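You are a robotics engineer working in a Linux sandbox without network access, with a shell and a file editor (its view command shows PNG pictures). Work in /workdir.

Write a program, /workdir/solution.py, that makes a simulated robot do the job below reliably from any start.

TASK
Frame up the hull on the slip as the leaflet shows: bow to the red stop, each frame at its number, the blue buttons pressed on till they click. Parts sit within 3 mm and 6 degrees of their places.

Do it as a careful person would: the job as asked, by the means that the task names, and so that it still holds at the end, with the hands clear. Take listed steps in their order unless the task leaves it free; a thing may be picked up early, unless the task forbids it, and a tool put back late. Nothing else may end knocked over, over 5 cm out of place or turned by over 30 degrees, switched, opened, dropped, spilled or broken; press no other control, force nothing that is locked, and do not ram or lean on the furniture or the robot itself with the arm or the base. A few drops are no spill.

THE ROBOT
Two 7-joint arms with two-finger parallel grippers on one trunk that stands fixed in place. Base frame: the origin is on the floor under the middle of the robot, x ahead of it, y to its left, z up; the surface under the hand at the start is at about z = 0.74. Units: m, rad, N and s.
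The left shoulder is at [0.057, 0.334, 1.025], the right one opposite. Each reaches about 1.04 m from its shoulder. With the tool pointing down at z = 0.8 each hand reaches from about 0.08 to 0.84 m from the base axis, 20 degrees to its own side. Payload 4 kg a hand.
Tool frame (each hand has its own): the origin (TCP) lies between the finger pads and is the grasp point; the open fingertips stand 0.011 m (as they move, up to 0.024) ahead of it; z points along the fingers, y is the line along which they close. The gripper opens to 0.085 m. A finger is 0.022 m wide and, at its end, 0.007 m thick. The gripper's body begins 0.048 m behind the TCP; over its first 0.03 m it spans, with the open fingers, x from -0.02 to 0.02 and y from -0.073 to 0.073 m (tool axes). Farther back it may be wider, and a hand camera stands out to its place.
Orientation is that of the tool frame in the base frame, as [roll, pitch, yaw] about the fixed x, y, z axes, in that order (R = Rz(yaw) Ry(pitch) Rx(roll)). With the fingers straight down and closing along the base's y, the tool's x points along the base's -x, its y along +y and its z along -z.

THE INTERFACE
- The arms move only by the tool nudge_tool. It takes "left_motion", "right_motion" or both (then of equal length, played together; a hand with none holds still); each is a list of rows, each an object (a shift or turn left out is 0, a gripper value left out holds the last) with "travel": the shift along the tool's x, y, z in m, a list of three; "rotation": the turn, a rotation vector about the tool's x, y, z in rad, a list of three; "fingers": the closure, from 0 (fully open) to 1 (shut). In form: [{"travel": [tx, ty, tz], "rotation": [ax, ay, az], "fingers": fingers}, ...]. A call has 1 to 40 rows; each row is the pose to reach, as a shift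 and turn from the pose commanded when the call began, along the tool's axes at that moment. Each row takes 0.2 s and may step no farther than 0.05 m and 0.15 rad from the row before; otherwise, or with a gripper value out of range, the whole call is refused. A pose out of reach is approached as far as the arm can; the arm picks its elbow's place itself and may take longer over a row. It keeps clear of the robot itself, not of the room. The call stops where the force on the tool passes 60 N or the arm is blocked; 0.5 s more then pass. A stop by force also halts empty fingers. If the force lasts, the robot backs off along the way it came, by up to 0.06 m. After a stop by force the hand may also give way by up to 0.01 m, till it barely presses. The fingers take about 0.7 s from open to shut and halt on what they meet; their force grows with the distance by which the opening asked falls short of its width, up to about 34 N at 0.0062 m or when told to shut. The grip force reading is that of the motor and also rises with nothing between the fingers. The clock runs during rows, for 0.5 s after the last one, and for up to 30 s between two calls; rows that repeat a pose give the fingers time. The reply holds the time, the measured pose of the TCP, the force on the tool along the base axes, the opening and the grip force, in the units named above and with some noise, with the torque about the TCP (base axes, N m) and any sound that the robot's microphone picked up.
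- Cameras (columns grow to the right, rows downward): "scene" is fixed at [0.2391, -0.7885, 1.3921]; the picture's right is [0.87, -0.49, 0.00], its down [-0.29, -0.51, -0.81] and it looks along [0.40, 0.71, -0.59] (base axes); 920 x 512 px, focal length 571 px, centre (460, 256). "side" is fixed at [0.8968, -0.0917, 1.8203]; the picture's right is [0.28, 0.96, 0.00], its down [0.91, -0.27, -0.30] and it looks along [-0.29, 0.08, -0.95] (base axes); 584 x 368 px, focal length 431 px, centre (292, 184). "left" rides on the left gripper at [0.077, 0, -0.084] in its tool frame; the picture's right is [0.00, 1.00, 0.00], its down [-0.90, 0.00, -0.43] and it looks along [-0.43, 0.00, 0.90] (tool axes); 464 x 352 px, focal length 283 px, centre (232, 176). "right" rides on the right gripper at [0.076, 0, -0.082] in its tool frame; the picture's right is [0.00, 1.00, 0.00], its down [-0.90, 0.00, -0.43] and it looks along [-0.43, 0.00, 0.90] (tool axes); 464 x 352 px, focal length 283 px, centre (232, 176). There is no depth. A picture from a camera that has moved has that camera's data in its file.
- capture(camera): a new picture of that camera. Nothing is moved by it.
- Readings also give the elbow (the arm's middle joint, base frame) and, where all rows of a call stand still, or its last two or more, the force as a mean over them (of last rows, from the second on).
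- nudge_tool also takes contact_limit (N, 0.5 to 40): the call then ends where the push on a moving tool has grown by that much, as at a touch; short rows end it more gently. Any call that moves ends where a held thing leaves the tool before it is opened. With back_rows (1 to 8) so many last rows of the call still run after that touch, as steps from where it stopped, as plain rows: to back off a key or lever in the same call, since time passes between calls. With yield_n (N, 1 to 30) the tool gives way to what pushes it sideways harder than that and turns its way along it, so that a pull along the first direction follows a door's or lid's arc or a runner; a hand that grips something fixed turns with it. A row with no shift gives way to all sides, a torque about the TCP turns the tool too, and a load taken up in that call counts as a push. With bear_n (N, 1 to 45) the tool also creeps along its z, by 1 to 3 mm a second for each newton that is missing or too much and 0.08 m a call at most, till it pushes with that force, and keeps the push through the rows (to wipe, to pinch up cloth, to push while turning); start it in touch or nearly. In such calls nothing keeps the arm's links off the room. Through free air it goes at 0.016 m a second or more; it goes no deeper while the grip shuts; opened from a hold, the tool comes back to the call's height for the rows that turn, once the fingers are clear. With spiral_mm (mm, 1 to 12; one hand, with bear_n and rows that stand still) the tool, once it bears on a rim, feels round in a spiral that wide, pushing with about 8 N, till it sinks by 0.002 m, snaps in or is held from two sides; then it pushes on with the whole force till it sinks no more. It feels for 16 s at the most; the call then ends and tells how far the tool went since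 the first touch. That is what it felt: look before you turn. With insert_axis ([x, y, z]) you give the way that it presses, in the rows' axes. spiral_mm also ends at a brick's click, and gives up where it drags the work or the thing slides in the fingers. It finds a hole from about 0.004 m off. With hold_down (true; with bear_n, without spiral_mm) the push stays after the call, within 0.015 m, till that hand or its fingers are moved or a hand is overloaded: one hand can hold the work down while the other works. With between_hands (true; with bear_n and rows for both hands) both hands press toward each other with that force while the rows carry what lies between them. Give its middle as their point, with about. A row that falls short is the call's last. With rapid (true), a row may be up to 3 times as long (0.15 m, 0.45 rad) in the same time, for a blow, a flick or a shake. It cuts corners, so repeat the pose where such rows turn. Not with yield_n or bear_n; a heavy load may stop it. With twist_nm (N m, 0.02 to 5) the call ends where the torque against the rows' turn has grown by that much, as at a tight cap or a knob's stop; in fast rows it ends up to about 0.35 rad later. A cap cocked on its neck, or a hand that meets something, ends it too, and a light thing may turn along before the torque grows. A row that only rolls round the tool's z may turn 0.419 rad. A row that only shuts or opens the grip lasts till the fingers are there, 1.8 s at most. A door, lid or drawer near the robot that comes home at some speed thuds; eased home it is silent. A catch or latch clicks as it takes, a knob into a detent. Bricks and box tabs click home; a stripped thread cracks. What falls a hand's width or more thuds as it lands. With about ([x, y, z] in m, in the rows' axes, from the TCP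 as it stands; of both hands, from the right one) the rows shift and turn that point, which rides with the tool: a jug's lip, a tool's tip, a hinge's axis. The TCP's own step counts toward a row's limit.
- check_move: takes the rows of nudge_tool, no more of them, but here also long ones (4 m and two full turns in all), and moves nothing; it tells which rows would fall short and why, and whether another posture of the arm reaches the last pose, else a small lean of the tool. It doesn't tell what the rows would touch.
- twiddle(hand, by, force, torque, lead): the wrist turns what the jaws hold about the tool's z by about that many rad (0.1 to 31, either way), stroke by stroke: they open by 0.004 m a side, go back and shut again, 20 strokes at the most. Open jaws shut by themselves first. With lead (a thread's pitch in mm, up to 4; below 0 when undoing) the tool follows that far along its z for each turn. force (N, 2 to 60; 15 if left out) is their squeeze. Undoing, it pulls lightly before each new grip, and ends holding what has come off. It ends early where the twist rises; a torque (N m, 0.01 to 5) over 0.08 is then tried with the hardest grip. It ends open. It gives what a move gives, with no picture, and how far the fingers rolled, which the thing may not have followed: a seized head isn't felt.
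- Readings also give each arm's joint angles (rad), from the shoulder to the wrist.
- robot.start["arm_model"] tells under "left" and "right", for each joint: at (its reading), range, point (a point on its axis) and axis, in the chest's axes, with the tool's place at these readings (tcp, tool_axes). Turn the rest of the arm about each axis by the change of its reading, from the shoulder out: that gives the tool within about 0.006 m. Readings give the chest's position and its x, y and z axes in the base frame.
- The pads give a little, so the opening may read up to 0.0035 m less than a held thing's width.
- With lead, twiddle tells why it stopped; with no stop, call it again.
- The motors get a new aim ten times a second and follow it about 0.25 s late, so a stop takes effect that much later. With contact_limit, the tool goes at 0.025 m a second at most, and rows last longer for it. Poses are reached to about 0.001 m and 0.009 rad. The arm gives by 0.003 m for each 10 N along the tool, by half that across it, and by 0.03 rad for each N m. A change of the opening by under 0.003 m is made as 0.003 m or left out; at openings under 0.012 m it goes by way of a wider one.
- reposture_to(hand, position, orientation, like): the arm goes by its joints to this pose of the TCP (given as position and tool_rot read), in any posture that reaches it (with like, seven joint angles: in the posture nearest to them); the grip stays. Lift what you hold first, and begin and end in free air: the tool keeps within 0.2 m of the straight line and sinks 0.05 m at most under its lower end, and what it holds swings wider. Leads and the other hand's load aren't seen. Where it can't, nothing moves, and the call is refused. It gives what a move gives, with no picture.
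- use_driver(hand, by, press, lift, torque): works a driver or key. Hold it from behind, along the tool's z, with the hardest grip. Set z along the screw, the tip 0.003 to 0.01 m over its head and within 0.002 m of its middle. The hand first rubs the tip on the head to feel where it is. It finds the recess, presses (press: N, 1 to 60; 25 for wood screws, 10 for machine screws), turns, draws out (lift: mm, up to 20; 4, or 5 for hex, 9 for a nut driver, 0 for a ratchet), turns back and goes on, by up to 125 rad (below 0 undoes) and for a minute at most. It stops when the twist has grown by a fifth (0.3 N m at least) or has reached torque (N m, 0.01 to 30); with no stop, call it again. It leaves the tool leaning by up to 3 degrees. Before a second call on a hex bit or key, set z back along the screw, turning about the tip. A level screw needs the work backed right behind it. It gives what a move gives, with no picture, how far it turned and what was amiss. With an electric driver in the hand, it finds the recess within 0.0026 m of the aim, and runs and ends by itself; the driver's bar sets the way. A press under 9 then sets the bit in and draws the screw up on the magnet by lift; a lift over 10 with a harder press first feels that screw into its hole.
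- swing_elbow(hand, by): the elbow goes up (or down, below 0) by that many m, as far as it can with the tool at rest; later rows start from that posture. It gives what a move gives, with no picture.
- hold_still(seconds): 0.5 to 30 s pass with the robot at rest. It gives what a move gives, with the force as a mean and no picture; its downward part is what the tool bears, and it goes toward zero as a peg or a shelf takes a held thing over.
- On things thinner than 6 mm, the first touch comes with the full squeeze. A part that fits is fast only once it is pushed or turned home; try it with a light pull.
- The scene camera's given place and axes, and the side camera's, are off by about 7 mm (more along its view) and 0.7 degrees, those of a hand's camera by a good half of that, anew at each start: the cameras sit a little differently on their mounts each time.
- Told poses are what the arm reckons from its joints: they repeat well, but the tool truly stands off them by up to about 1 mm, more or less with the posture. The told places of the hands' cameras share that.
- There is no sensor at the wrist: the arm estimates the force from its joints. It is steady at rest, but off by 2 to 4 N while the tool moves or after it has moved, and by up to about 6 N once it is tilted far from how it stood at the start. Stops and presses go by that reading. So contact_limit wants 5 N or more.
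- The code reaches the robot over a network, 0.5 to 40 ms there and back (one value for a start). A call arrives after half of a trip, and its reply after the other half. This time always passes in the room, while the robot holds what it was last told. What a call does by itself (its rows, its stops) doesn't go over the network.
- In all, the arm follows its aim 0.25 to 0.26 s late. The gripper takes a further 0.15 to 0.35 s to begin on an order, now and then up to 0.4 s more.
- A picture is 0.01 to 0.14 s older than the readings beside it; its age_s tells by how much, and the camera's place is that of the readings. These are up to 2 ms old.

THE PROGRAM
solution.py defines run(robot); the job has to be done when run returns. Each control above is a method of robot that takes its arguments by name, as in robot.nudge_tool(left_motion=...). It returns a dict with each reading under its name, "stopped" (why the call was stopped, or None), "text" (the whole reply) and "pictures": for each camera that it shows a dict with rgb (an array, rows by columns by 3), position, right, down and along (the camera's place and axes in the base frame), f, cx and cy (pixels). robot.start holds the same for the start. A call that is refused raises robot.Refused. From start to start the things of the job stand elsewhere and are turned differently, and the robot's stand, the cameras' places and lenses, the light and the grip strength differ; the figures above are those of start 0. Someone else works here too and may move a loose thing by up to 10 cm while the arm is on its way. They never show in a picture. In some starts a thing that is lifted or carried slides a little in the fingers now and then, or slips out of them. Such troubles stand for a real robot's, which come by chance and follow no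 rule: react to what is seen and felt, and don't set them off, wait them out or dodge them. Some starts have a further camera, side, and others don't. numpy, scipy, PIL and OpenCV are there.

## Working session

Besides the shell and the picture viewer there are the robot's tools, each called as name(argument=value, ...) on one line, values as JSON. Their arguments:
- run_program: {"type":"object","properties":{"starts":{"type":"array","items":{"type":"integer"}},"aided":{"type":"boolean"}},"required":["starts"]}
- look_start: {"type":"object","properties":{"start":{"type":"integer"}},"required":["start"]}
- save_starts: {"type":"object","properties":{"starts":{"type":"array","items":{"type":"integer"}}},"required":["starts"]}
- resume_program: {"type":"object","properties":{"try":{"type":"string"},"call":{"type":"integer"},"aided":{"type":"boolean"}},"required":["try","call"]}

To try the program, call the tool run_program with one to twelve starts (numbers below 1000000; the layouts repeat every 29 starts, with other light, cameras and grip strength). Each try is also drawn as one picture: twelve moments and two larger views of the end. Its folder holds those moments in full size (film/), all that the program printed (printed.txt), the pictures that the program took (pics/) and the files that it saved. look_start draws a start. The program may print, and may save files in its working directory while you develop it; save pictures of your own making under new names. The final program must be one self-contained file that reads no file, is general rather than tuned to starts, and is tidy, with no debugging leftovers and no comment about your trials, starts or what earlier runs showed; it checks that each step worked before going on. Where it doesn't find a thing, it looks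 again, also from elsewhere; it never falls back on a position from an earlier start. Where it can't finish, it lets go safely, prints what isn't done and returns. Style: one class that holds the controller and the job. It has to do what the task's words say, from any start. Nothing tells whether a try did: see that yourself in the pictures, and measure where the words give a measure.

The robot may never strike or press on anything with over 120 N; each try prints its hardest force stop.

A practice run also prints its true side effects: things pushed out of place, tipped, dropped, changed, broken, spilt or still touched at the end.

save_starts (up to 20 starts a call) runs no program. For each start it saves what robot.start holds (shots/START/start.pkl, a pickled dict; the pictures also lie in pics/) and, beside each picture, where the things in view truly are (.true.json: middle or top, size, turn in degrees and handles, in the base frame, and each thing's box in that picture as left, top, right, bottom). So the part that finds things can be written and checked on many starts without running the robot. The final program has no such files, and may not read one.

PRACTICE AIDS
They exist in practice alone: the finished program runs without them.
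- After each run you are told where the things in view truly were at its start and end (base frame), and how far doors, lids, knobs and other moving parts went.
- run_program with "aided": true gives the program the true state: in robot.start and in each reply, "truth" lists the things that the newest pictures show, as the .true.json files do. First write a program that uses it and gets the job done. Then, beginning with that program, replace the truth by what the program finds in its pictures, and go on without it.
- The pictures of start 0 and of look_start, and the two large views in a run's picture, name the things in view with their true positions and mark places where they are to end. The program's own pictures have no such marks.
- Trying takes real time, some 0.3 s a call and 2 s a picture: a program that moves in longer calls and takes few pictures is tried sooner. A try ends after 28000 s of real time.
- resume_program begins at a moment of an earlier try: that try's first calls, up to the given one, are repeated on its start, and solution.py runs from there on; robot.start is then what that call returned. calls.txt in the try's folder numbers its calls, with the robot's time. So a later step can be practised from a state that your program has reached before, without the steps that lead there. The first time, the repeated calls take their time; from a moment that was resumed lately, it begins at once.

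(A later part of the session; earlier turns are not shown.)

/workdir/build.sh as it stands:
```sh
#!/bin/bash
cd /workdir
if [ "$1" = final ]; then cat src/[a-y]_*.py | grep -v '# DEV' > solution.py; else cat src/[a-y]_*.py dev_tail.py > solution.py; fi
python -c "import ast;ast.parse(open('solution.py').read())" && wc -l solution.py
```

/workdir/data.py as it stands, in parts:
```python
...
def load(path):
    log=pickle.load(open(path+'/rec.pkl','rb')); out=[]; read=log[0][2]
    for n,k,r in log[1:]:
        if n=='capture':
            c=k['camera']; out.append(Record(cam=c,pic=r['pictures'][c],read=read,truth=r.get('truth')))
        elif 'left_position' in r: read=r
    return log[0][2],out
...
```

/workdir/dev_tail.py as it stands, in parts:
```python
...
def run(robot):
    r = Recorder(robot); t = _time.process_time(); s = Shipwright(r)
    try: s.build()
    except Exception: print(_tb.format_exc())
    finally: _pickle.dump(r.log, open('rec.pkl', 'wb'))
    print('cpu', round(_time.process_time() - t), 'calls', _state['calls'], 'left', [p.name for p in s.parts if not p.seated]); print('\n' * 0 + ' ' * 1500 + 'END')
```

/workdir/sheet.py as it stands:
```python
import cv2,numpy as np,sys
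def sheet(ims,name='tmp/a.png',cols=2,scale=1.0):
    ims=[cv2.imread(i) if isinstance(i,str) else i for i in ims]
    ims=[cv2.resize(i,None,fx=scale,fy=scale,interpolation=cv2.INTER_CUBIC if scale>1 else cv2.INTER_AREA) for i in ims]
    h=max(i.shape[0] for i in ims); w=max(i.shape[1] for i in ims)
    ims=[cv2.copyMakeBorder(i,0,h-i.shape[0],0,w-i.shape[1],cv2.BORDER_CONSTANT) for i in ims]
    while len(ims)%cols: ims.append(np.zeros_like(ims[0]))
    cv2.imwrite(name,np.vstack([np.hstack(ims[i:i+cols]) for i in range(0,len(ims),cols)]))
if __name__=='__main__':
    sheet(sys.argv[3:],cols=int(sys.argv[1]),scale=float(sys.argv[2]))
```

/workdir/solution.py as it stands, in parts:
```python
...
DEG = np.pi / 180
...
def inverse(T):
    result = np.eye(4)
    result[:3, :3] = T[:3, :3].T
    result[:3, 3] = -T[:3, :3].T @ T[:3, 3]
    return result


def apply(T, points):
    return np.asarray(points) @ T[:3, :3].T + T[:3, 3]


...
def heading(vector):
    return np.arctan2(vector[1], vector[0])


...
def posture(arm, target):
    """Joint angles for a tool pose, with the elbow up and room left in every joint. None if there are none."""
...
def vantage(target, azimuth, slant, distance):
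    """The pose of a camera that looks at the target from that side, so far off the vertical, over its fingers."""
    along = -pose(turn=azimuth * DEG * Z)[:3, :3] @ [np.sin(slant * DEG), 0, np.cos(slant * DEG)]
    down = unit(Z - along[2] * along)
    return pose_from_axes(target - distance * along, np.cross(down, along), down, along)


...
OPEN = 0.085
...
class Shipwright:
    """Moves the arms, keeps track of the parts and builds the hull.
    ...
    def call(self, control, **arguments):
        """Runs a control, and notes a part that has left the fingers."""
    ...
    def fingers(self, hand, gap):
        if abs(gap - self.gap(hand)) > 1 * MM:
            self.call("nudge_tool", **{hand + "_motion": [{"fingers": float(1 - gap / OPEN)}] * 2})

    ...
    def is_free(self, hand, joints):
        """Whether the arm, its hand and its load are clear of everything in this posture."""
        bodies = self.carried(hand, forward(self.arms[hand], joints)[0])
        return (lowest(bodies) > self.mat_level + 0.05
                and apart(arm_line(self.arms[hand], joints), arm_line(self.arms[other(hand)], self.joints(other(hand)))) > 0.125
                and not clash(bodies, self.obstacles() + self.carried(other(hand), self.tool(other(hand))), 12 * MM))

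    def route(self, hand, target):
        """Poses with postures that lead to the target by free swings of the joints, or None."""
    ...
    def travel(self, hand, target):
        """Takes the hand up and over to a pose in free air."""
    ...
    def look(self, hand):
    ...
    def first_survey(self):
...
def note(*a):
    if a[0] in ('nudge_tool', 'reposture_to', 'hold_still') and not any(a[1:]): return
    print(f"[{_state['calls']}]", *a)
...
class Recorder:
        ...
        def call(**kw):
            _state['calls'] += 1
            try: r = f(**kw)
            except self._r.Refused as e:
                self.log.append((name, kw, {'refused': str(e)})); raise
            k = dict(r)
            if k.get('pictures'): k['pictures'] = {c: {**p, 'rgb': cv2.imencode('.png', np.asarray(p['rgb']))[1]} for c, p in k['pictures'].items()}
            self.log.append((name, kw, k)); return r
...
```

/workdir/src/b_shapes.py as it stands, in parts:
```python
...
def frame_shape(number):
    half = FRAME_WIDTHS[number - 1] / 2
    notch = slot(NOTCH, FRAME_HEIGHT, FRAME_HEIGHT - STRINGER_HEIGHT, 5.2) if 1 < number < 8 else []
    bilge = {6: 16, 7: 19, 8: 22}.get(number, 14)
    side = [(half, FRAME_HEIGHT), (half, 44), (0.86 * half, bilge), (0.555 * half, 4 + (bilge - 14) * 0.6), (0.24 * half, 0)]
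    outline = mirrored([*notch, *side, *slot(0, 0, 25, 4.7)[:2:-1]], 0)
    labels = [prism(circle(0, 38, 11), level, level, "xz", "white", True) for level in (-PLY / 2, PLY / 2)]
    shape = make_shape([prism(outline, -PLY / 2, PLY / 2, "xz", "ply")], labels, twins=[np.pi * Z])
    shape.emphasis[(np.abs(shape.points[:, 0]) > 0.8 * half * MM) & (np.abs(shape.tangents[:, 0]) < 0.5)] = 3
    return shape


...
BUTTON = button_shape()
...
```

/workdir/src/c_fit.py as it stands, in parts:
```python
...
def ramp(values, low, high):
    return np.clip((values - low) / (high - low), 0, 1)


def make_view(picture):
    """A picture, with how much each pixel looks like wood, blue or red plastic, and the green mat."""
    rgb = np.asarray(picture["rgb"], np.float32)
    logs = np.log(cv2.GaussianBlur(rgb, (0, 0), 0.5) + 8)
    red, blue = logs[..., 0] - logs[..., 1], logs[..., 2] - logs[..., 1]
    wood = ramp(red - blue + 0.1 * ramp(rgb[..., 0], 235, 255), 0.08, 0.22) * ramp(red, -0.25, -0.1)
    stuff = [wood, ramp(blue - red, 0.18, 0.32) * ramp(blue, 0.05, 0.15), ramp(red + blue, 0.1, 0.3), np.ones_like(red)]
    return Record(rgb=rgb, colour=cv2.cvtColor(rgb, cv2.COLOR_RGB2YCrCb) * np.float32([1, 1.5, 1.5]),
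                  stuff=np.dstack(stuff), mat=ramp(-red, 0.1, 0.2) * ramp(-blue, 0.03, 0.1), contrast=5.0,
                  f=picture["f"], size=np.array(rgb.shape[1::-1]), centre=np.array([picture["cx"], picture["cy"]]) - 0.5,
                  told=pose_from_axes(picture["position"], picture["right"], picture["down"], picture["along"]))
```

View /workdir/tmp/a.png

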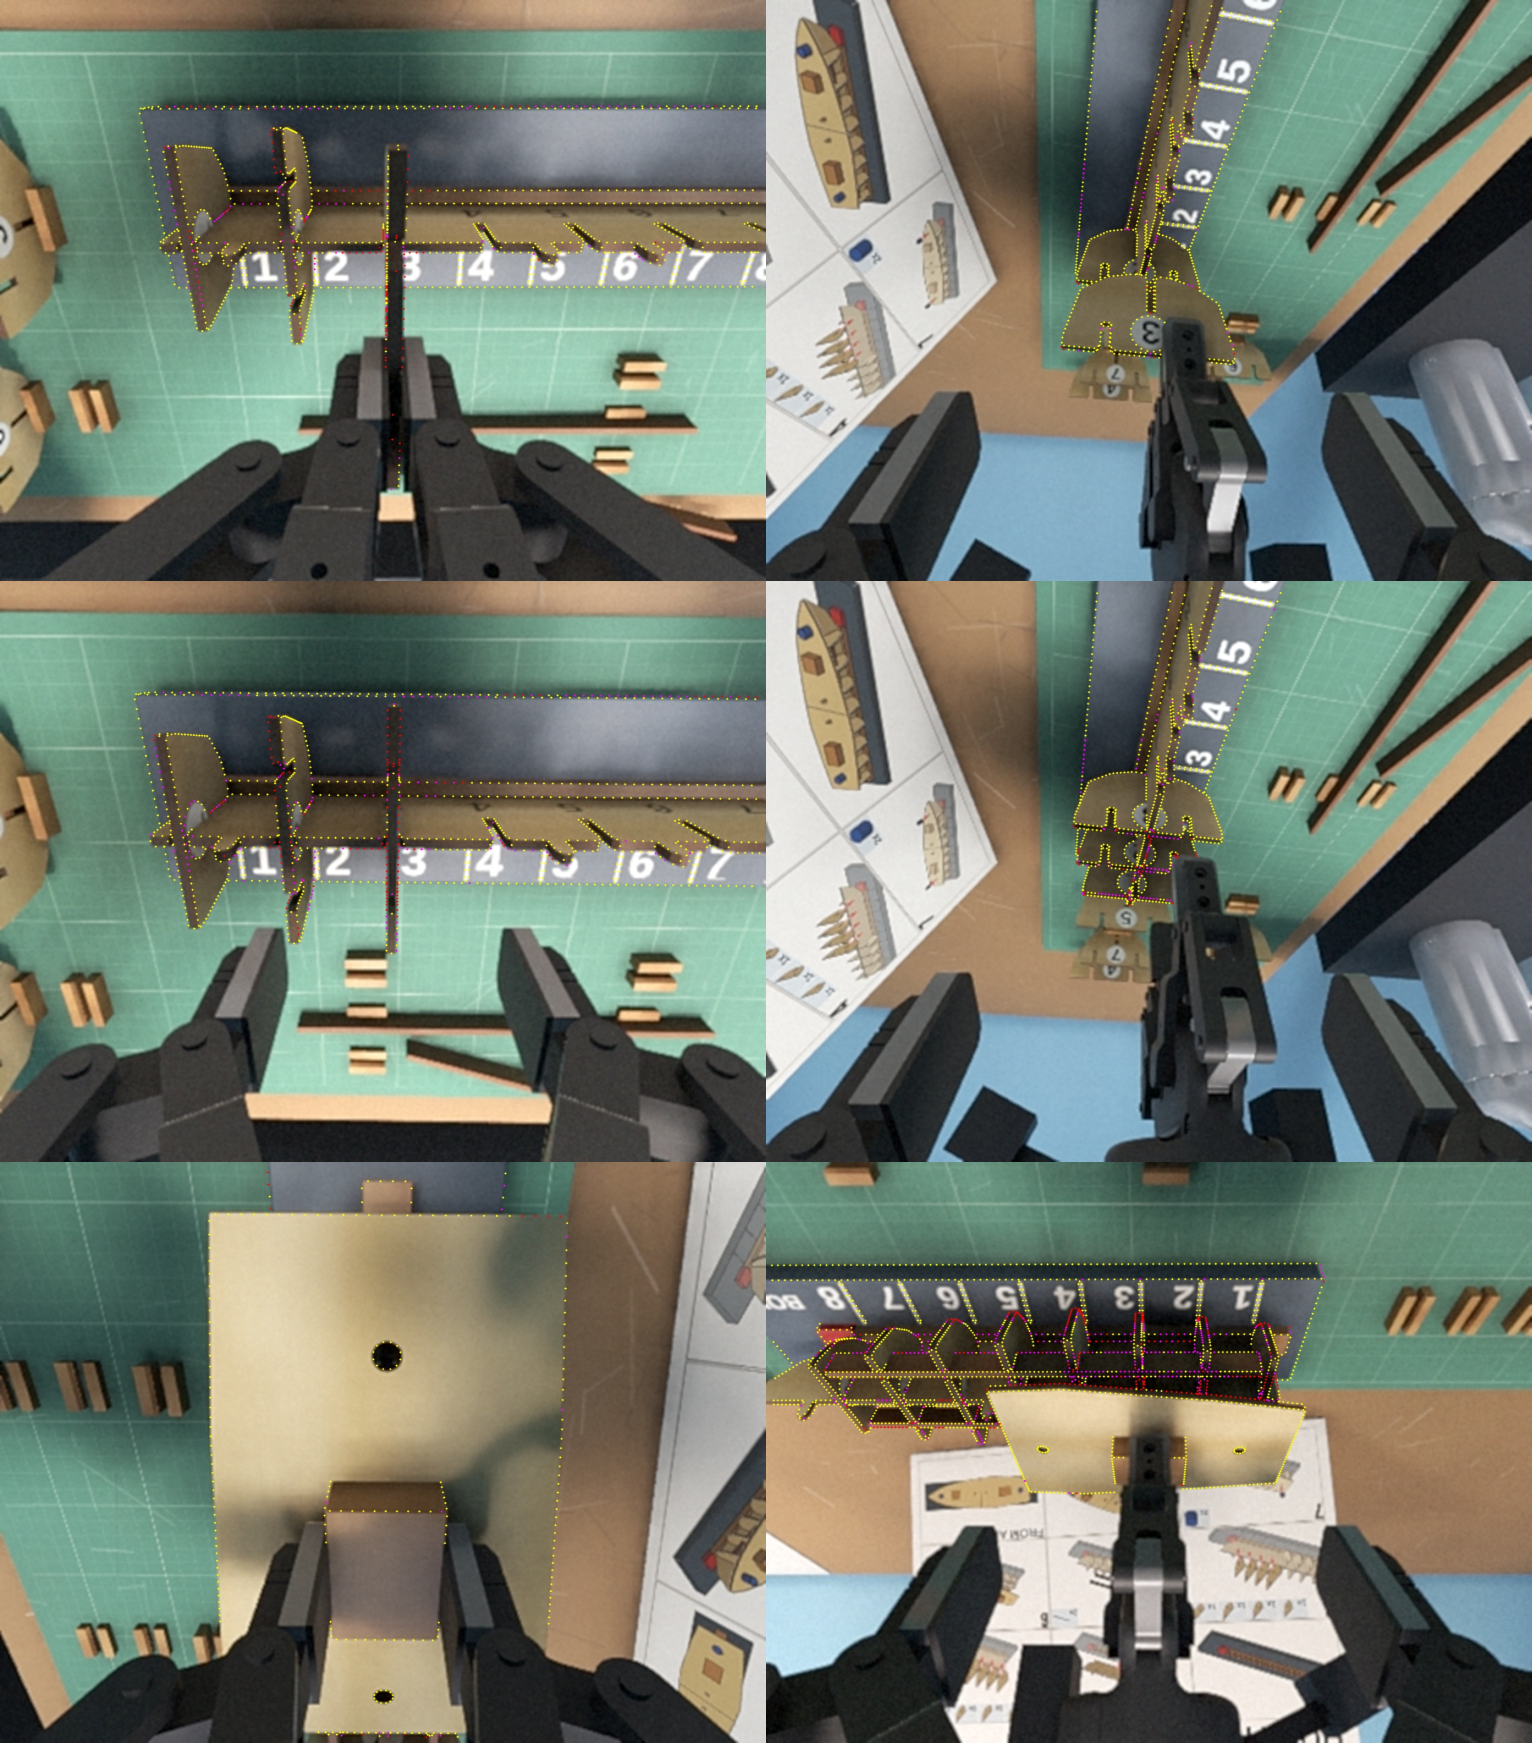

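```bash
cd /workdir && python - <<'E'
import pickle,cv2,numpy as np
log=pickle.load(open('runs/011_start8/rec.pkl','rb'))
im=cv2.imdecode(log[181][2]['pictures']['left']['rgb'],1)
for y in (80,90,100,130,200): print(y,im[y,232:246].tolist())
E
python - <<'E'
def rep(a,b,n=1):
    global s
    assert s.count(a)>=1,a
    s=s.replace(a,b,n)
p='/workdir/src/c_fit.py'; s=open(p).read()
rep('''    stuff = [wood,''','''    wood = np.maximum(wood, 0.8 * ramp(-logs[..., 1], -np.log(62), -np.log(46)) * ramp(red, -0.22, -0.08))
    stuff = [wood,''')
open(p,'w').write(s)
p='/workdir/src/b_shapes.py'; s=open(p).read()
rep("{6: 16, 7: 19, 8: 22}","{6: 16, 7: 20, 8: 24}")
open(p,'w').write(s)
E
cd /workdir; ./build.sh; cat >> solution.py <<'E'

def _explore(self):
    self.first_survey()
    for part in self.parts[-2:]:
        if part.T is None or abs(part.T[2,2])>0.7: continue
        mid=apply(part.T,BUTTON.middle); h=heading(part.T[:,2])/DEG
        for az in (h,h+180):
            for slant,dist,da in itertools.product((50,40),(0.2,0.25),(0,20,-20,40,-40)):
                tool=vantage(mid,az+da,slant,dist)@inverse(self.mounts['right'].T); j=posture(self.arms['right'],tool)
                if j is not None and self.is_free('right',j) and self.route('right',tool):
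                    self.travel('right',tool); self.fingers('right',OPEN); self.call('hold_still',seconds=0.5); self.look('right'); note('BUTTON',mid,az,slant,dist,da); break
            else: note('no view',az)
Shipwright.build=_explore
E
```

```text
80 [[32, 39, 43], [30, 36, 41], [27, 30, 32], [25, 25, 26], [25, 22, 22], [29, 26, 24], [32, 27, 24], [30, 27, 22], [29, 25, 22], [27, 25, 23], [25, 26, 27], [28, 33, 35], [27, 31, 37], [27, 29, 37]]
90 [[29, 35, 39], [29, 33, 38], [27, 31, 33], [26, 27, 27], [25, 25, 22], [26, 23, 20], [25, 22, 19], [29, 27, 23], [30, 26, 24], [27, 27, 26], [28, 30, 32], [29, 33, 37], [30, 35, 41], [30, 35, 40]]
100 [[27, 32, 36], [32, 36, 39], [31, 32, 35], [26, 26, 26], [28, 27, 24], [27, 23, 19], [28, 25, 20], [28, 25, 22], [29, 26, 25], [30, 28, 27], [34, 33, 36], [31, 33, 38], [30, 34, 37], [28, 31, 36]]
130 [[24, 15, 7], [25, 17, 11], [26, 21, 16], [31, 27, 23], [30, 28, 23], [29, 28, 23], [29, 29, 23], [32, 29, 26], [33, 30, 23], [35, 31, 23], [35, 26, 16], [31, 22, 10], [32, 21, 10], [32, 22, 9]]
200 [[143, 197, 171], [137, 182, 159], [87, 117, 100], [37, 48, 36], [28, 26, 21], [35, 29, 26], [30, 28, 23], [37, 49, 39], [92, 121, 105], [148, 190, 166], [163, 212, 185], [154, 207, 179], [139, 194, 168], [133, 189, 161]]
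1447 solution.py
```

run_program(starts=[5,7,9,18,27,3])

```text
start 5: the program ran to its end; ended at 119 s after 44 calls; force stops 0; side effects: none; picture: runs/012_start5/film.png
truly, at the start (base frame, m): building slip middle [0.637, 0.115, 0.763], turned -90.0 degrees; keel middle [0.529, 0.112, 0.785], turned -90.0 degrees; hull frame middle [0.503, 0.464, 0.773], turned -90.0 degrees; hull frame middle [0.627, 0.421, 0.773], turned -90.0 degrees; hull frame middle [0.503, 0.378, 0.773], turned -90.0 degrees; hull frame middle [0.627, 0.507, 0.773], turned -90.0 degrees; hull frame middle [0.627, 0.378, 0.773], turned -90.0 degrees; hull frame middle [0.503, 0.421, 0.773], turned -90.0 degrees; hull frame middle [0.627, 0.464, 0.773], turned -90.0 degrees; hull frame middle [0.503, 0.507, 0.773], turned -90.0 degrees; stringer middle [0.453, 0.12, 0.756], turned -90.0 degrees; stringer middle [0.489, 0.12, 0.756], turned -90.0 degrees; aft deck middle [0.534, -0.222, 0.765], turned 95.0 degrees; fore deck middle [0.705, -0.219, 0.761], turned -57.0 degrees; deck button middle [0.406, -0.228, 0.748], turned 94.0 degrees; deck button middle [0.406, -0.267, 0.748], turned 81.0 degrees
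truly, at the end (base frame, m): building slip middle [0.637, 0.115, 0.763], turned -90.0 degrees; keel middle [0.529, 0.112, 0.785], turned -90.0 degrees; hull frame middle [0.503, 0.464, 0.773], turned -90.0 degrees; hull frame middle [0.627, 0.421, 0.773], turned -90.0 degrees; hull frame middle [0.503, 0.378, 0.773], turned -90.0 degrees; hull frame middle [0.627, 0.507, 0.773], turned -90.0 degrees; hull frame middle [0.627, 0.378, 0.773], turned -90.0 degrees; hull frame middle [0.503, 0.421, 0.773], turned -90.0 degrees; hull frame middle [0.627, 0.464, 0.773], turned -90.0 degrees; hull frame middle [0.503, 0.507, 0.773], turned -90.0 degrees; stringer middle [0.453, 0.12, 0.756], turned -90.0 degrees; stringer middle [0.489, 0.12, 0.756], turned -90.0 degrees; aft deck middle [0.534, -0.222, 0.765], turned 95.0 degrees; fore deck middle [0.705, -0.219, 0.761], turned -57.0 degrees; deck button middle [0.406, -0.228, 0.748], turned 94.0 degrees; deck button middle [0.406, -0.267, 0.748], turned 81.0 degrees
t deck 0.79 [ 0.534 -0.223  0.767] [-0.3  0.2 95.1]
[44]   found fore deck 0.74 [ 0.705 -0.22   0.762] [ -6.5  11.9 -55.6]
[44]   found frame 1 0.68 [0.503 0.464 0.774] [-0.2  0.1  0.4]
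[44]   found frame 4 0.67 [0.626 0.507 0.774] [   0.1   -0.1 -179.9]
[44]   found frame 3 0.66 [0.503 0.378 0.774] [-0.2  0.1  0.3]
[44]   found frame 7 0.65 [0.627 0.464 0.774] [-0.4 -0.2  0.1]
[44]   found frame 8 0.64 [0.502 0.507 0.773] [-0.1  0.7  0.4]
[44]   found frame 2 0.64 [0.627 0.421 0.774] [-0.6 -0.   0.1]
[44]   found frame 5 0.64 [0.627 0.378 0.774] [ -0.1  -0.7 180. ]
[44]   found frame 6 0.61 [0.503 0.421 0.774] [   0.4    0.4 -179.8]
[44]   found port stringer 0.64 [0.488 0.12  0.755] [ 1.5  1.4 90. ]
[44]   found starboard stringer 0.54 [0.452 0.12  0.755] [ 2.6  2.7 90. ]
cpu 32 calls 44 left ['keel', 'frame 1', 'frame 2', 'frame 3', 'frame 4', 'frame 5', 'frame 6', 'frame 7', 'frame 8', 'port stringer', 'starboard stringer', 'aft deck', 'fore deck', 'aft button', 'fore button']
                                                                                                                                                                                                                                                                                                                                                                                                                                                                                                                                                                                                                                                                                                                                                                                                                                                                                                                                                                                                                                                                                                                                                                                                                                                                                                                                                                                                                                                                                                                                                            END

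start 7: the program ran to its end; ended at 160 s after 52 calls; force stops 0; side effects: none; picture: runs/012_start7/film.png
truly, at the start (base frame, m): building slip middle [0.587, 0.115, 0.763], turned -90.0 degrees; keel middle [0.479, 0.112, 0.785], turned -90.0 degrees; hull frame middle [0.453, 0.464, 0.773], turned -90.0 degrees; hull frame middle [0.577, 0.421, 0.773], turned -90.0 degrees; hull frame middle [0.453, 0.378, 0.773], turned -90.0 degrees; hull frame middle [0.577, 0.507, 0.773], turned -90.0 degrees; hull frame middle [0.577, 0.378, 0.773], turned -90.0 degrees; hull frame middle [0.453, 0.421, 0.773], turned -90.0 degrees; hull frame middle [0.577, 0.464, 0.773], turned -90.0 degrees; hull frame middle [0.453, 0.507, 0.773], turned -90.0 degrees; stringer middle [0.403, 0.03, 0.756], turned 91.0 degrees; stringer middle [0.515, 0.056, 0.756], turned 86.0 degrees; aft deck middle [0.473, -0.203, 0.765], turned -90.0 degrees; fore deck middle [0.66, -0.27, 0.762], turned 6.0 degrees; deck button middle [0.344, -0.176, 0.748], turned -81.0 degrees; deck button middle [0.369, -0.311, 0.755], turned 16.0 degrees
truly, at the end (base frame, m): building slip middle [0.587, 0.115, 0.763], turned -90.0 degrees; keel middle [0.479, 0.112, 0.785], turned -90.0 degrees; hull frame middle [0.453, 0.464, 0.773], turned -90.0 degrees; hull frame middle [0.577, 0.421, 0.773], turned -90.0 degrees; hull frame middle [0.453, 0.378, 0.773], turned -90.0 degrees; hull frame middle [0.577, 0.507, 0.773], turned -90.0 degrees; hull frame middle [0.577, 0.378, 0.773], turned -90.0 degrees; hull frame middle [0.453, 0.421, 0.773], turned -90.0 degrees; hull frame middle [0.577, 0.464, 0.773], turned -90.0 degrees; hull frame middle [0.453, 0.507,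 0.773], turned -90.0 degrees; stringer middle [0.403, 0.03, 0.756], turned 91.0 degrees; stringer middle [0.515, 0.056, 0.756], turned 86.0 degrees; aft deck middle [0.473, -0.203, 0.765], turned -90.0 degrees; fore deck middle [0.66, -0.27, 0.762], turned 6.0 degrees; deck button middle [0.344, -0.176, 0.748], turned -81.0 degrees; deck button middle [0.369, -0.311, 0.755], turned 16.0 degrees
rame 2 0.68 [0.577 0.42  0.774] [-0.4 -0.4 -0.1]
[44]   found frame 5 0.67 [0.577 0.378 0.774] [ -0.3  -0.2 179.8]
[44]   found frame 3 0.67 [0.453 0.378 0.774] [-0.2  0.   0.2]
[44]   found frame 8 0.67 [0.453 0.506 0.773] [-0.4  0.5  0.1]
[44]   found frame 6 0.66 [0.453 0.421 0.774] [   0.2    0.3 -179.9]
[44]   found frame 4 0.65 [0.577 0.507 0.774] [   0.     0.3 -179.9]
[44]   found port stringer 0.45 [0.515 0.055 0.756] [ 1.1  1.1 85.9]
[44]   found starboard stringer 0.43 [0.403 0.029 0.756] [ 2.   2.5 90.8]
[44]   found aft button 0.56 [ 0.37  -0.312  0.758] [0.1 1.  8.5]
[44]   found fore button 0.41 [ 0.344 -0.176  0.749] [64.6 77.8 76.2]
[48] BUTTON [ 0.344 -0.176  0.749] 10.44092960483659 50 0.2 0
[52] BUTTON [ 0.344 -0.176  0.749] 190.44092960483658 50 0.2 -40
cpu 36 calls 52 left ['keel', 'frame 1', 'frame 2', 'frame 3', 'frame 4', 'frame 5', 'frame 6', 'frame 7', 'frame 8', 'port stringer', 'starboard stringer', 'aft deck', 'fore deck', 'aft button', 'fore button']
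                                                                                                                                                                                                                                                                                                                                                                                                                                                                                                                                                                                                                                                                                                                                                                                                                                                                                                                                                                                                                                                                                                                                                                                                                                                                                                                                                                                                                                                                                                                                                            END

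start 9: the program ran to its end; ended at 119 s after 44 calls; force stops 0; side effects: none; picture: runs/012_start9/film.png
truly, at the start (base frame, m): building slip middle [0.614, 0.086, 0.763], turned 90.0 degrees; keel middle [0.479, 0.062, 0.785], turned -90.0 degrees; hull frame middle [0.453, 0.414, 0.773], turned -90.0 degrees; hull frame middle [0.577, 0.371, 0.773], turned -90.0 degrees; hull frame middle [0.453, 0.328, 0.773], turned -90.0 degrees; hull frame middle [0.577, 0.457, 0.773], turned -90.0 degrees; hull frame middle [0.577, 0.328, 0.773], turned -90.0 degrees; hull frame middle [0.453, 0.371, 0.773], turned -90.0 degrees; hull frame middle [0.577, 0.414, 0.773], turned -90.0 degrees; hull frame middle [0.453, 0.457, 0.773], turned -90.0 degrees; stringer middle [0.333, 0.312, 0.742], turned 101.0 degrees; stringer middle [0.439, 0.07, 0.756], turned -90.0 degrees; aft deck middle [0.473, -0.253, 0.765], turned -90.0 degrees; fore deck middle [0.603, -0.257, 0.765], turned -90.0 degrees; deck button middle [0.357, -0.188, 0.748], turned 92.0 degrees; deck button middle [0.356, -0.316, 0.747], turned -4.0 degrees
truly, at the end (base frame, m): building slip middle [0.614, 0.086, 0.763], turned 90.0 degrees; keel middle [0.479, 0.062, 0.785], turned -90.0 degrees; hull frame middle [0.453, 0.414, 0.773], turned -90.0 degrees; hull frame middle [0.577, 0.371, 0.773], turned -90.0 degrees; hull frame middle [0.453, 0.328, 0.773], turned -90.0 degrees; hull frame middle [0.577, 0.457, 0.773], turned -90.0 degrees; hull frame middle [0.577, 0.328, 0.773], turned -90.0 degrees; hull frame middle [0.453, 0.371, 0.773], turned -90.0 degrees; hull frame middle [0.577, 0.414, 0.773], turned -90.0 degrees; hull frame middle [0.453, 0.457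, 0.773], turned -90.0 degrees; stringer middle [0.333, 0.312, 0.742], turned 101.0 degrees; stringer middle [0.439, 0.07, 0.756], turned -90.0 degrees; aft deck middle [0.473, -0.253, 0.765], turned -90.0 degrees; fore deck middle [0.603, -0.257, 0.765], turned -90.0 degrees; deck button middle [0.357, -0.188, 0.748], turned 92.0 degrees; deck button middle [0.356, -0.316, 0.747], turned -4.0 degrees
t deck 0.77 [ 0.473 -0.254  0.766] [ -0.6   0.2 -90. ]
[44]   found fore deck 0.79 [ 0.603 -0.258  0.766] [ -0.2  -0.2 -90. ]
[44]   found frame 4 0.60 [0.577 0.457 0.773] [ -0.4  -0.4 179.9]
[44]   found frame 5 0.60 [0.577 0.328 0.774] [ -0.   -0.2 179.9]
[44]   found frame 1 0.59 [0.453 0.414 0.773] [-0.3 -0.4  0. ]
[44]   found frame 8 0.59 [0.453 0.457 0.773] [-0.9  0.5  0.3]
[44]   found frame 2 0.59 [0.577 0.371 0.773] [-0.9  0.3 -0.1]
[44]   found frame 7 0.58 [0.577 0.413 0.773] [-0.9 -0.2  0.2]
[44]   found frame 3 0.58 [0.453 0.328 0.773] [-0.7  0.3  0.1]
[44]   found frame 6 0.56 [0.453 0.37  0.773] [   0.8   -2.7 -179.7]
[44]   found port stringer 0.56 [0.439 0.07  0.756] [ 1.4  1.4 90. ]
[44]   found starboard stringer 0.48 [0.333 0.312 0.743] [61.2 74.9 78.9]
cpu 35 calls 44 left ['keel', 'frame 1', 'frame 2', 'frame 3', 'frame 4', 'frame 5', 'frame 6', 'frame 7', 'frame 8', 'port stringer', 'starboard stringer', 'aft deck', 'fore deck', 'aft button', 'fore button']
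                                                                                                                                                                                                                                                                                                                                                                                                                                                                                                                                                                                                                                                                                                                                                                                                                                                                                                                                                                                                                                                                                                                                                                                                                                                                                                                                                                                                                                                                                                                                                            END

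start 18: the program ran to its end; ended at 167 s after 56 calls; force stops 0; side effects: none; picture: runs/012_start18/film.png
truly, at the start (base frame, m): building slip middle [0.576, -0.057, 0.763], turned -90.0 degrees; keel middle [0.429, -0.088, 0.785], turned -90.0 degrees; hull frame middle [0.403, 0.264, 0.773], turned -90.0 degrees; hull frame middle [0.527, 0.221, 0.773], turned -90.0 degrees; hull frame middle [0.403, 0.178, 0.773], turned -90.0 degrees; hull frame middle [0.527, 0.307, 0.773], turned -90.0 degrees; hull frame middle [0.527, 0.178, 0.773], turned -90.0 degrees; hull frame middle [0.403, 0.221, 0.773], turned -90.0 degrees; hull frame middle [0.527, 0.264, 0.773], turned -90.0 degrees; hull frame middle [0.403, 0.307, 0.773], turned -90.0 degrees; stringer middle [0.338, -0.112, 0.756], turned 89.0 degrees; stringer middle [0.389, -0.08, 0.756], turned -90.0 degrees; aft deck middle [0.423, -0.403, 0.765], turned -90.0 degrees; fore deck middle [0.604, -0.43, 0.761], turned -50.0 degrees; deck button middle [0.297, -0.45, 0.748], turned 85.0 degrees; deck button middle [0.3, -0.476, 0.748], turned -94.0 degrees
truly, at the end (base frame, m): building slip middle [0.576, -0.057, 0.763], turned -90.0 degrees; keel middle [0.429, -0.088, 0.785], turned -90.0 degrees; hull frame middle [0.403, 0.264, 0.773], turned -90.0 degrees; hull frame middle [0.527, 0.221, 0.773], turned -90.0 degrees; hull frame middle [0.403, 0.178, 0.773], turned -90.0 degrees; hull frame middle [0.527, 0.307, 0.773], turned -90.0 degrees; hull frame middle [0.527, 0.178, 0.773], turned -90.0 degrees; hull frame middle [0.403, 0.221, 0.773], turned -90.0 degrees; hull frame middle [0.527, 0.264, 0.773], turned -90.0 degrees; hull frame middle [0.403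, 0.307, 0.773], turned -90.0 degrees; stringer middle [0.338, -0.112, 0.756], turned 89.0 degrees; stringer middle [0.389, -0.08, 0.756], turned -90.0 degrees; aft deck middle [0.423, -0.403, 0.765], turned -90.0 degrees; fore deck middle [0.604, -0.43, 0.761], turned -50.0 degrees; deck button middle [0.297, -0.45, 0.748], turned 85.0 degrees; deck button middle [0.3, -0.476, 0.748], turned -94.0 degrees
3   -0.3 -179.9]
[44]   found frame 3 0.68 [0.403 0.178 0.773] [-0.3  0.1  0.1]
[44]   found frame 1 0.67 [0.403 0.265 0.773] [-0.   0.   0.2]
[44]   found frame 8 0.65 [0.403 0.307 0.773] [-1.   0.5 -0.2]
[44]   found frame 4 0.65 [0.527 0.308 0.773] [   0.5    0.4 -179.9]
[44]   found port stringer 0.56 [ 0.338 -0.112  0.756] [ 1.4  1.4 89. ]
[44]   found aft button 0.47 [ 0.301 -0.476  0.749] [72.7 68.2 66.1]
[44]   found fore button 0.46 [ 0.297 -0.45   0.749] [73.4 66.6 64.6]
[44]   found starboard stringer 0.42 [ 0.308 -0.334  0.751] [80.3 81.1 60.9]
[48] BUTTON [ 0.301 -0.476  0.749] -3.2590323739731804 50 0.2 0
[52] BUTTON [ 0.301 -0.476  0.749] 176.74096762602682 50 0.25 40
[56] BUTTON [ 0.297 -0.45   0.749] -5.385472469449024 50 0.2 0
[56] no view 174.614527530551
cpu 41 calls 56 left ['keel', 'frame 1', 'frame 2', 'frame 3', 'frame 4', 'frame 5', 'frame 6', 'frame 7', 'frame 8', 'port stringer', 'starboard stringer', 'aft deck', 'fore deck', 'aft button', 'fore button']
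                                                                                                                                                                                                                                                                                                                                                                                                                                                                                                                                                                                                                                                                                                                                                                                                                                                                                                                                                                                                                                                                                                                                                                                                                                                                                                                                                                                                                                                                                                                                                            END

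start 27: the program ran to its end; ended at 164 s after 52 calls; force stops 0; side effects: none; picture: runs/012_start27/film.png
truly, at the start (base frame, m): building slip middle [0.587, 0.065, 0.763], turned -90.0 degrees; keel middle [0.479, 0.062, 0.785], turned -90.0 degrees; hull frame middle [0.453, 0.414, 0.773], turned -90.0 degrees; hull frame middle [0.577, 0.371, 0.773], turned -90.0 degrees; hull frame middle [0.453, 0.328, 0.773], turned -90.0 degrees; hull frame middle [0.577, 0.457, 0.773], turned -90.0 degrees; hull frame middle [0.577, 0.328, 0.773], turned -90.0 degrees; hull frame middle [0.453, 0.371, 0.773], turned -90.0 degrees; hull frame middle [0.577, 0.414, 0.773], turned -90.0 degrees; hull frame middle [0.453, 0.457, 0.773], turned -90.0 degrees; stringer middle [0.355, 0.023, 0.748], turned -89.0 degrees; stringer middle [0.439, 0.07, 0.756], turned -90.0 degrees; aft deck middle [0.473, -0.253, 0.765], turned -90.0 degrees; fore deck middle [0.636, -0.326, 0.763], turned -170.0 degrees; deck button middle [0.357, -0.179, 0.748], turned -93.0 degrees; deck button middle [0.375, -0.316, 0.755], turned -160.0 degrees
truly, at the end (base frame, m): building slip middle [0.587, 0.065, 0.763], turned -90.0 degrees; keel middle [0.479, 0.062, 0.785], turned -90.0 degrees; hull frame middle [0.453, 0.414, 0.773], turned -90.0 degrees; hull frame middle [0.577, 0.371, 0.773], turned -90.0 degrees; hull frame middle [0.453, 0.328, 0.773], turned -90.0 degrees; hull frame middle [0.577, 0.457, 0.773], turned -90.0 degrees; hull frame middle [0.577, 0.328, 0.773], turned -90.0 degrees; hull frame middle [0.453, 0.371, 0.773], turned -90.0 degrees; hull frame middle [0.577, 0.414, 0.773], turned -90.0 degrees; hull frame middle [0.453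, 0.457, 0.773], turned -90.0 degrees; stringer middle [0.355, 0.023, 0.748], turned -89.0 degrees; stringer middle [0.439, 0.07, 0.756], turned -90.0 degrees; aft deck middle [0.473, -0.253, 0.765], turned -90.0 degrees; fore deck middle [0.636, -0.326, 0.763], turned -170.0 degrees; deck button middle [0.357, -0.179, 0.748], turned -93.0 degrees; deck button middle [0.375, -0.316, 0.755], turned -160.0 degrees
und frame 1 0.70 [0.453 0.414 0.774] [0.1 0.3 0.4]
[44]   found frame 7 0.70 [0.577 0.414 0.774] [-0.3 -0.4 -0.1]
[44]   found frame 5 0.69 [0.577 0.328 0.774] [ -0.4  -0.3 179.9]
[44]   found frame 4 0.66 [0.577 0.457 0.774] [   0.2   -0.  -180. ]
[44]   found frame 6 0.66 [0.453 0.371 0.774] [   0.4    0.1 -179.9]
[44]   found frame 8 0.63 [0.453 0.457 0.774] [-1.   0.5  0.2]
[44]   found port stringer 0.56 [0.439 0.07  0.755] [ 1.  1. 90.]
[44]   found aft button 0.63 [ 0.376 -0.316  0.757] [-0.1  0.8 -2.5]
[44]   found fore button 0.42 [ 0.359 -0.177  0.754] [84.   0.6  3.5]
[44]   found starboard stringer 0.39 [0.359 0.118 0.753] [80.6 82.  60.1]
[48] BUTTON [ 0.359 -0.177  0.754] -87.44209275301242 50 0.2 0
[52] BUTTON [ 0.359 -0.177  0.754] 92.55790724698758 50 0.2 0
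cpu 39 calls 52 left ['keel', 'frame 1', 'frame 2', 'frame 3', 'frame 4', 'frame 5', 'frame 6', 'frame 7', 'frame 8', 'port stringer', 'starboard stringer', 'aft deck', 'fore deck', 'aft button', 'fore button']
                                                                                                                                                                                                                                                                                                                                                                                                                                                                                                                                                                                                                                                                                                                                                                                                                                                                                                                                                                                                                                                                                                                                                                                                                                                                                                                                                                                                                                                                                                                                                            END

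start 3: the program ran to its end; ended at 123 s after 44 calls; force stops 0; side effects: none; picture: runs/012_start3/film.png
truly, at the start (base frame, m): building slip middle [0.487, 0.015, 0.763], turned -90.0 degrees; keel middle [0.379, 0.012, 0.785], turned -90.0 degrees; hull frame middle [0.353, 0.364, 0.773], turned -90.0 degrees; hull frame middle [0.477, 0.321, 0.773], turned -90.0 degrees; hull frame middle [0.353, 0.278, 0.773], turned -90.0 degrees; hull frame middle [0.477, 0.407, 0.773], turned -90.0 degrees; hull frame middle [0.477, 0.278, 0.773], turned -90.0 degrees; hull frame middle [0.353, 0.321, 0.773], turned -90.0 degrees; hull frame middle [0.477, 0.364, 0.773], turned -90.0 degrees; hull frame middle [0.353, 0.407, 0.773], turned -90.0 degrees; stringer middle [0.359, 0.303, 0.756], turned -1.0 degrees; stringer middle [0.339, 0.02, 0.756], turned -90.0 degrees; aft deck middle [0.373, -0.303, 0.765], turned -90.0 degrees; fore deck middle [0.543, -0.336, 0.764], turned -174.0 degrees; deck button middle [0.254, -0.315, 0.747], turned 66.0 degrees; deck button middle [0.289, -0.33, 0.755], turned -90.0 degrees
truly, at the end (base frame, m): building slip middle [0.487, 0.015, 0.763], turned -90.0 degrees; keel middle [0.379, 0.012, 0.785], turned -90.0 degrees; hull frame middle [0.353, 0.364, 0.773], turned -90.0 degrees; hull frame middle [0.477, 0.321, 0.773], turned -90.0 degrees; hull frame middle [0.353, 0.278, 0.773], turned -90.0 degrees; hull frame middle [0.477, 0.407, 0.773], turned -90.0 degrees; hull frame middle [0.477, 0.278, 0.773], turned -90.0 degrees; hull frame middle [0.353, 0.321, 0.773], turned -90.0 degrees; hull frame middle [0.477, 0.364, 0.773], turned -90.0 degrees; hull frame middle [0.353, 0.407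, 0.773], turned -90.0 degrees; stringer middle [0.359, 0.303, 0.756], turned -1.0 degrees; stringer middle [0.339, 0.02, 0.756], turned -90.0 degrees; aft deck middle [0.373, -0.303, 0.765], turned -90.0 degrees; fore deck middle [0.543, -0.336, 0.764], turned -174.0 degrees; deck button middle [0.254, -0.315, 0.747], turned 66.0 degrees; deck button middle [0.289, -0.33, 0.755], turned -90.0 degrees
3 0.64 [0.353 0.278 0.774] [  -0.5   -0.8 -179.7]
[44]   found frame 1 0.63 [0.353 0.364 0.774] [  -0.2   -0.6 -179.6]
[44]   found frame 2 0.63 [0.477 0.321 0.774] [-0.7 -0.4 -0.3]
[44]   found frame 7 0.62 [0.477 0.364 0.775] [-0.5 -0.1 -0.4]
[44]   found frame 4 0.62 [0.477 0.407 0.774] [ -0.2  -0.  179.9]
[44]   found frame 5 0.61 [0.477 0.278 0.775] [-0.3 -0.2 -0.3]
[44]   found frame 6 0.60 [0.353 0.321 0.774] [-0.1 -0.2  0.1]
[44]   found frame 8 0.60 [0.353 0.406 0.774] [-0.9  0.5 -0.1]
[44]   found port stringer 0.64 [0.359 0.303 0.757] [ 2.3  0.2 -0.4]
[44]   found starboard stringer 0.63 [0.338 0.02  0.756] [ 1.7  1.9 90. ]
[44]   found aft button 0.59 [ 0.289 -0.33   0.757] [ -0.8   0.4 -19.4]
[44]   found fore button 0.39 [ 0.254 -0.315  0.748] [ 1.  -0.7 -8.2]
cpu 31 calls 44 left ['keel', 'frame 1', 'frame 2', 'frame 3', 'frame 4', 'frame 5', 'frame 6', 'frame 7', 'frame 8', 'port stringer', 'starboard stringer', 'aft deck', 'fore deck', 'aft button', 'fore button']
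                                                                                                                                                                                                                                                                                                                                                                                                                                                                                                                                                                                                                                                                                                                                                                                                                                                                                                                                                                                                                                                                                                                                                                                                                                                                                                                                                                                                                                                                                                                                                            END
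```

```bash
cd /workdir && sed -i "s/' ' \* 1500/' ' * 2450/" dev_tail.py && python - <<'E'
import pickle,cv2,numpy as np
from sheet import sheet
ims=[]
for s in (7,18,27):
    log=pickle.load(open(f'runs/012_start{s}/rec.pkl','rb'))
    for i,l in enumerate(log):
        if l[0]=='capture' and i>44:
            im=cv2.imdecode(l[2]['pictures']['right']['rgb'],1)[...,::-1]
            ims.append(cv2.resize(im[176-40:176+40,232-55:232+55][::-1,::-1],None,fx=4,fy=4,interpolation=cv2.INTER_CUBIC))
for s,k in ((5,4),(5,5),(9,4),(9,5),(3,4)):
    log=pickle.load(open(f'runs/012_start{s}/rec.pkl','rb'))
    l=[l for l in log if l[0]=='capture'][k]
    im=cv2.imdecode(l[2]['pictures']['right']['rgb'],1)[...,::-1]
    ims.append(im[:320,:440] if k==4 else im[:320,24:])
sheet(ims,cols=3)
E
```

```text
(no output)
```

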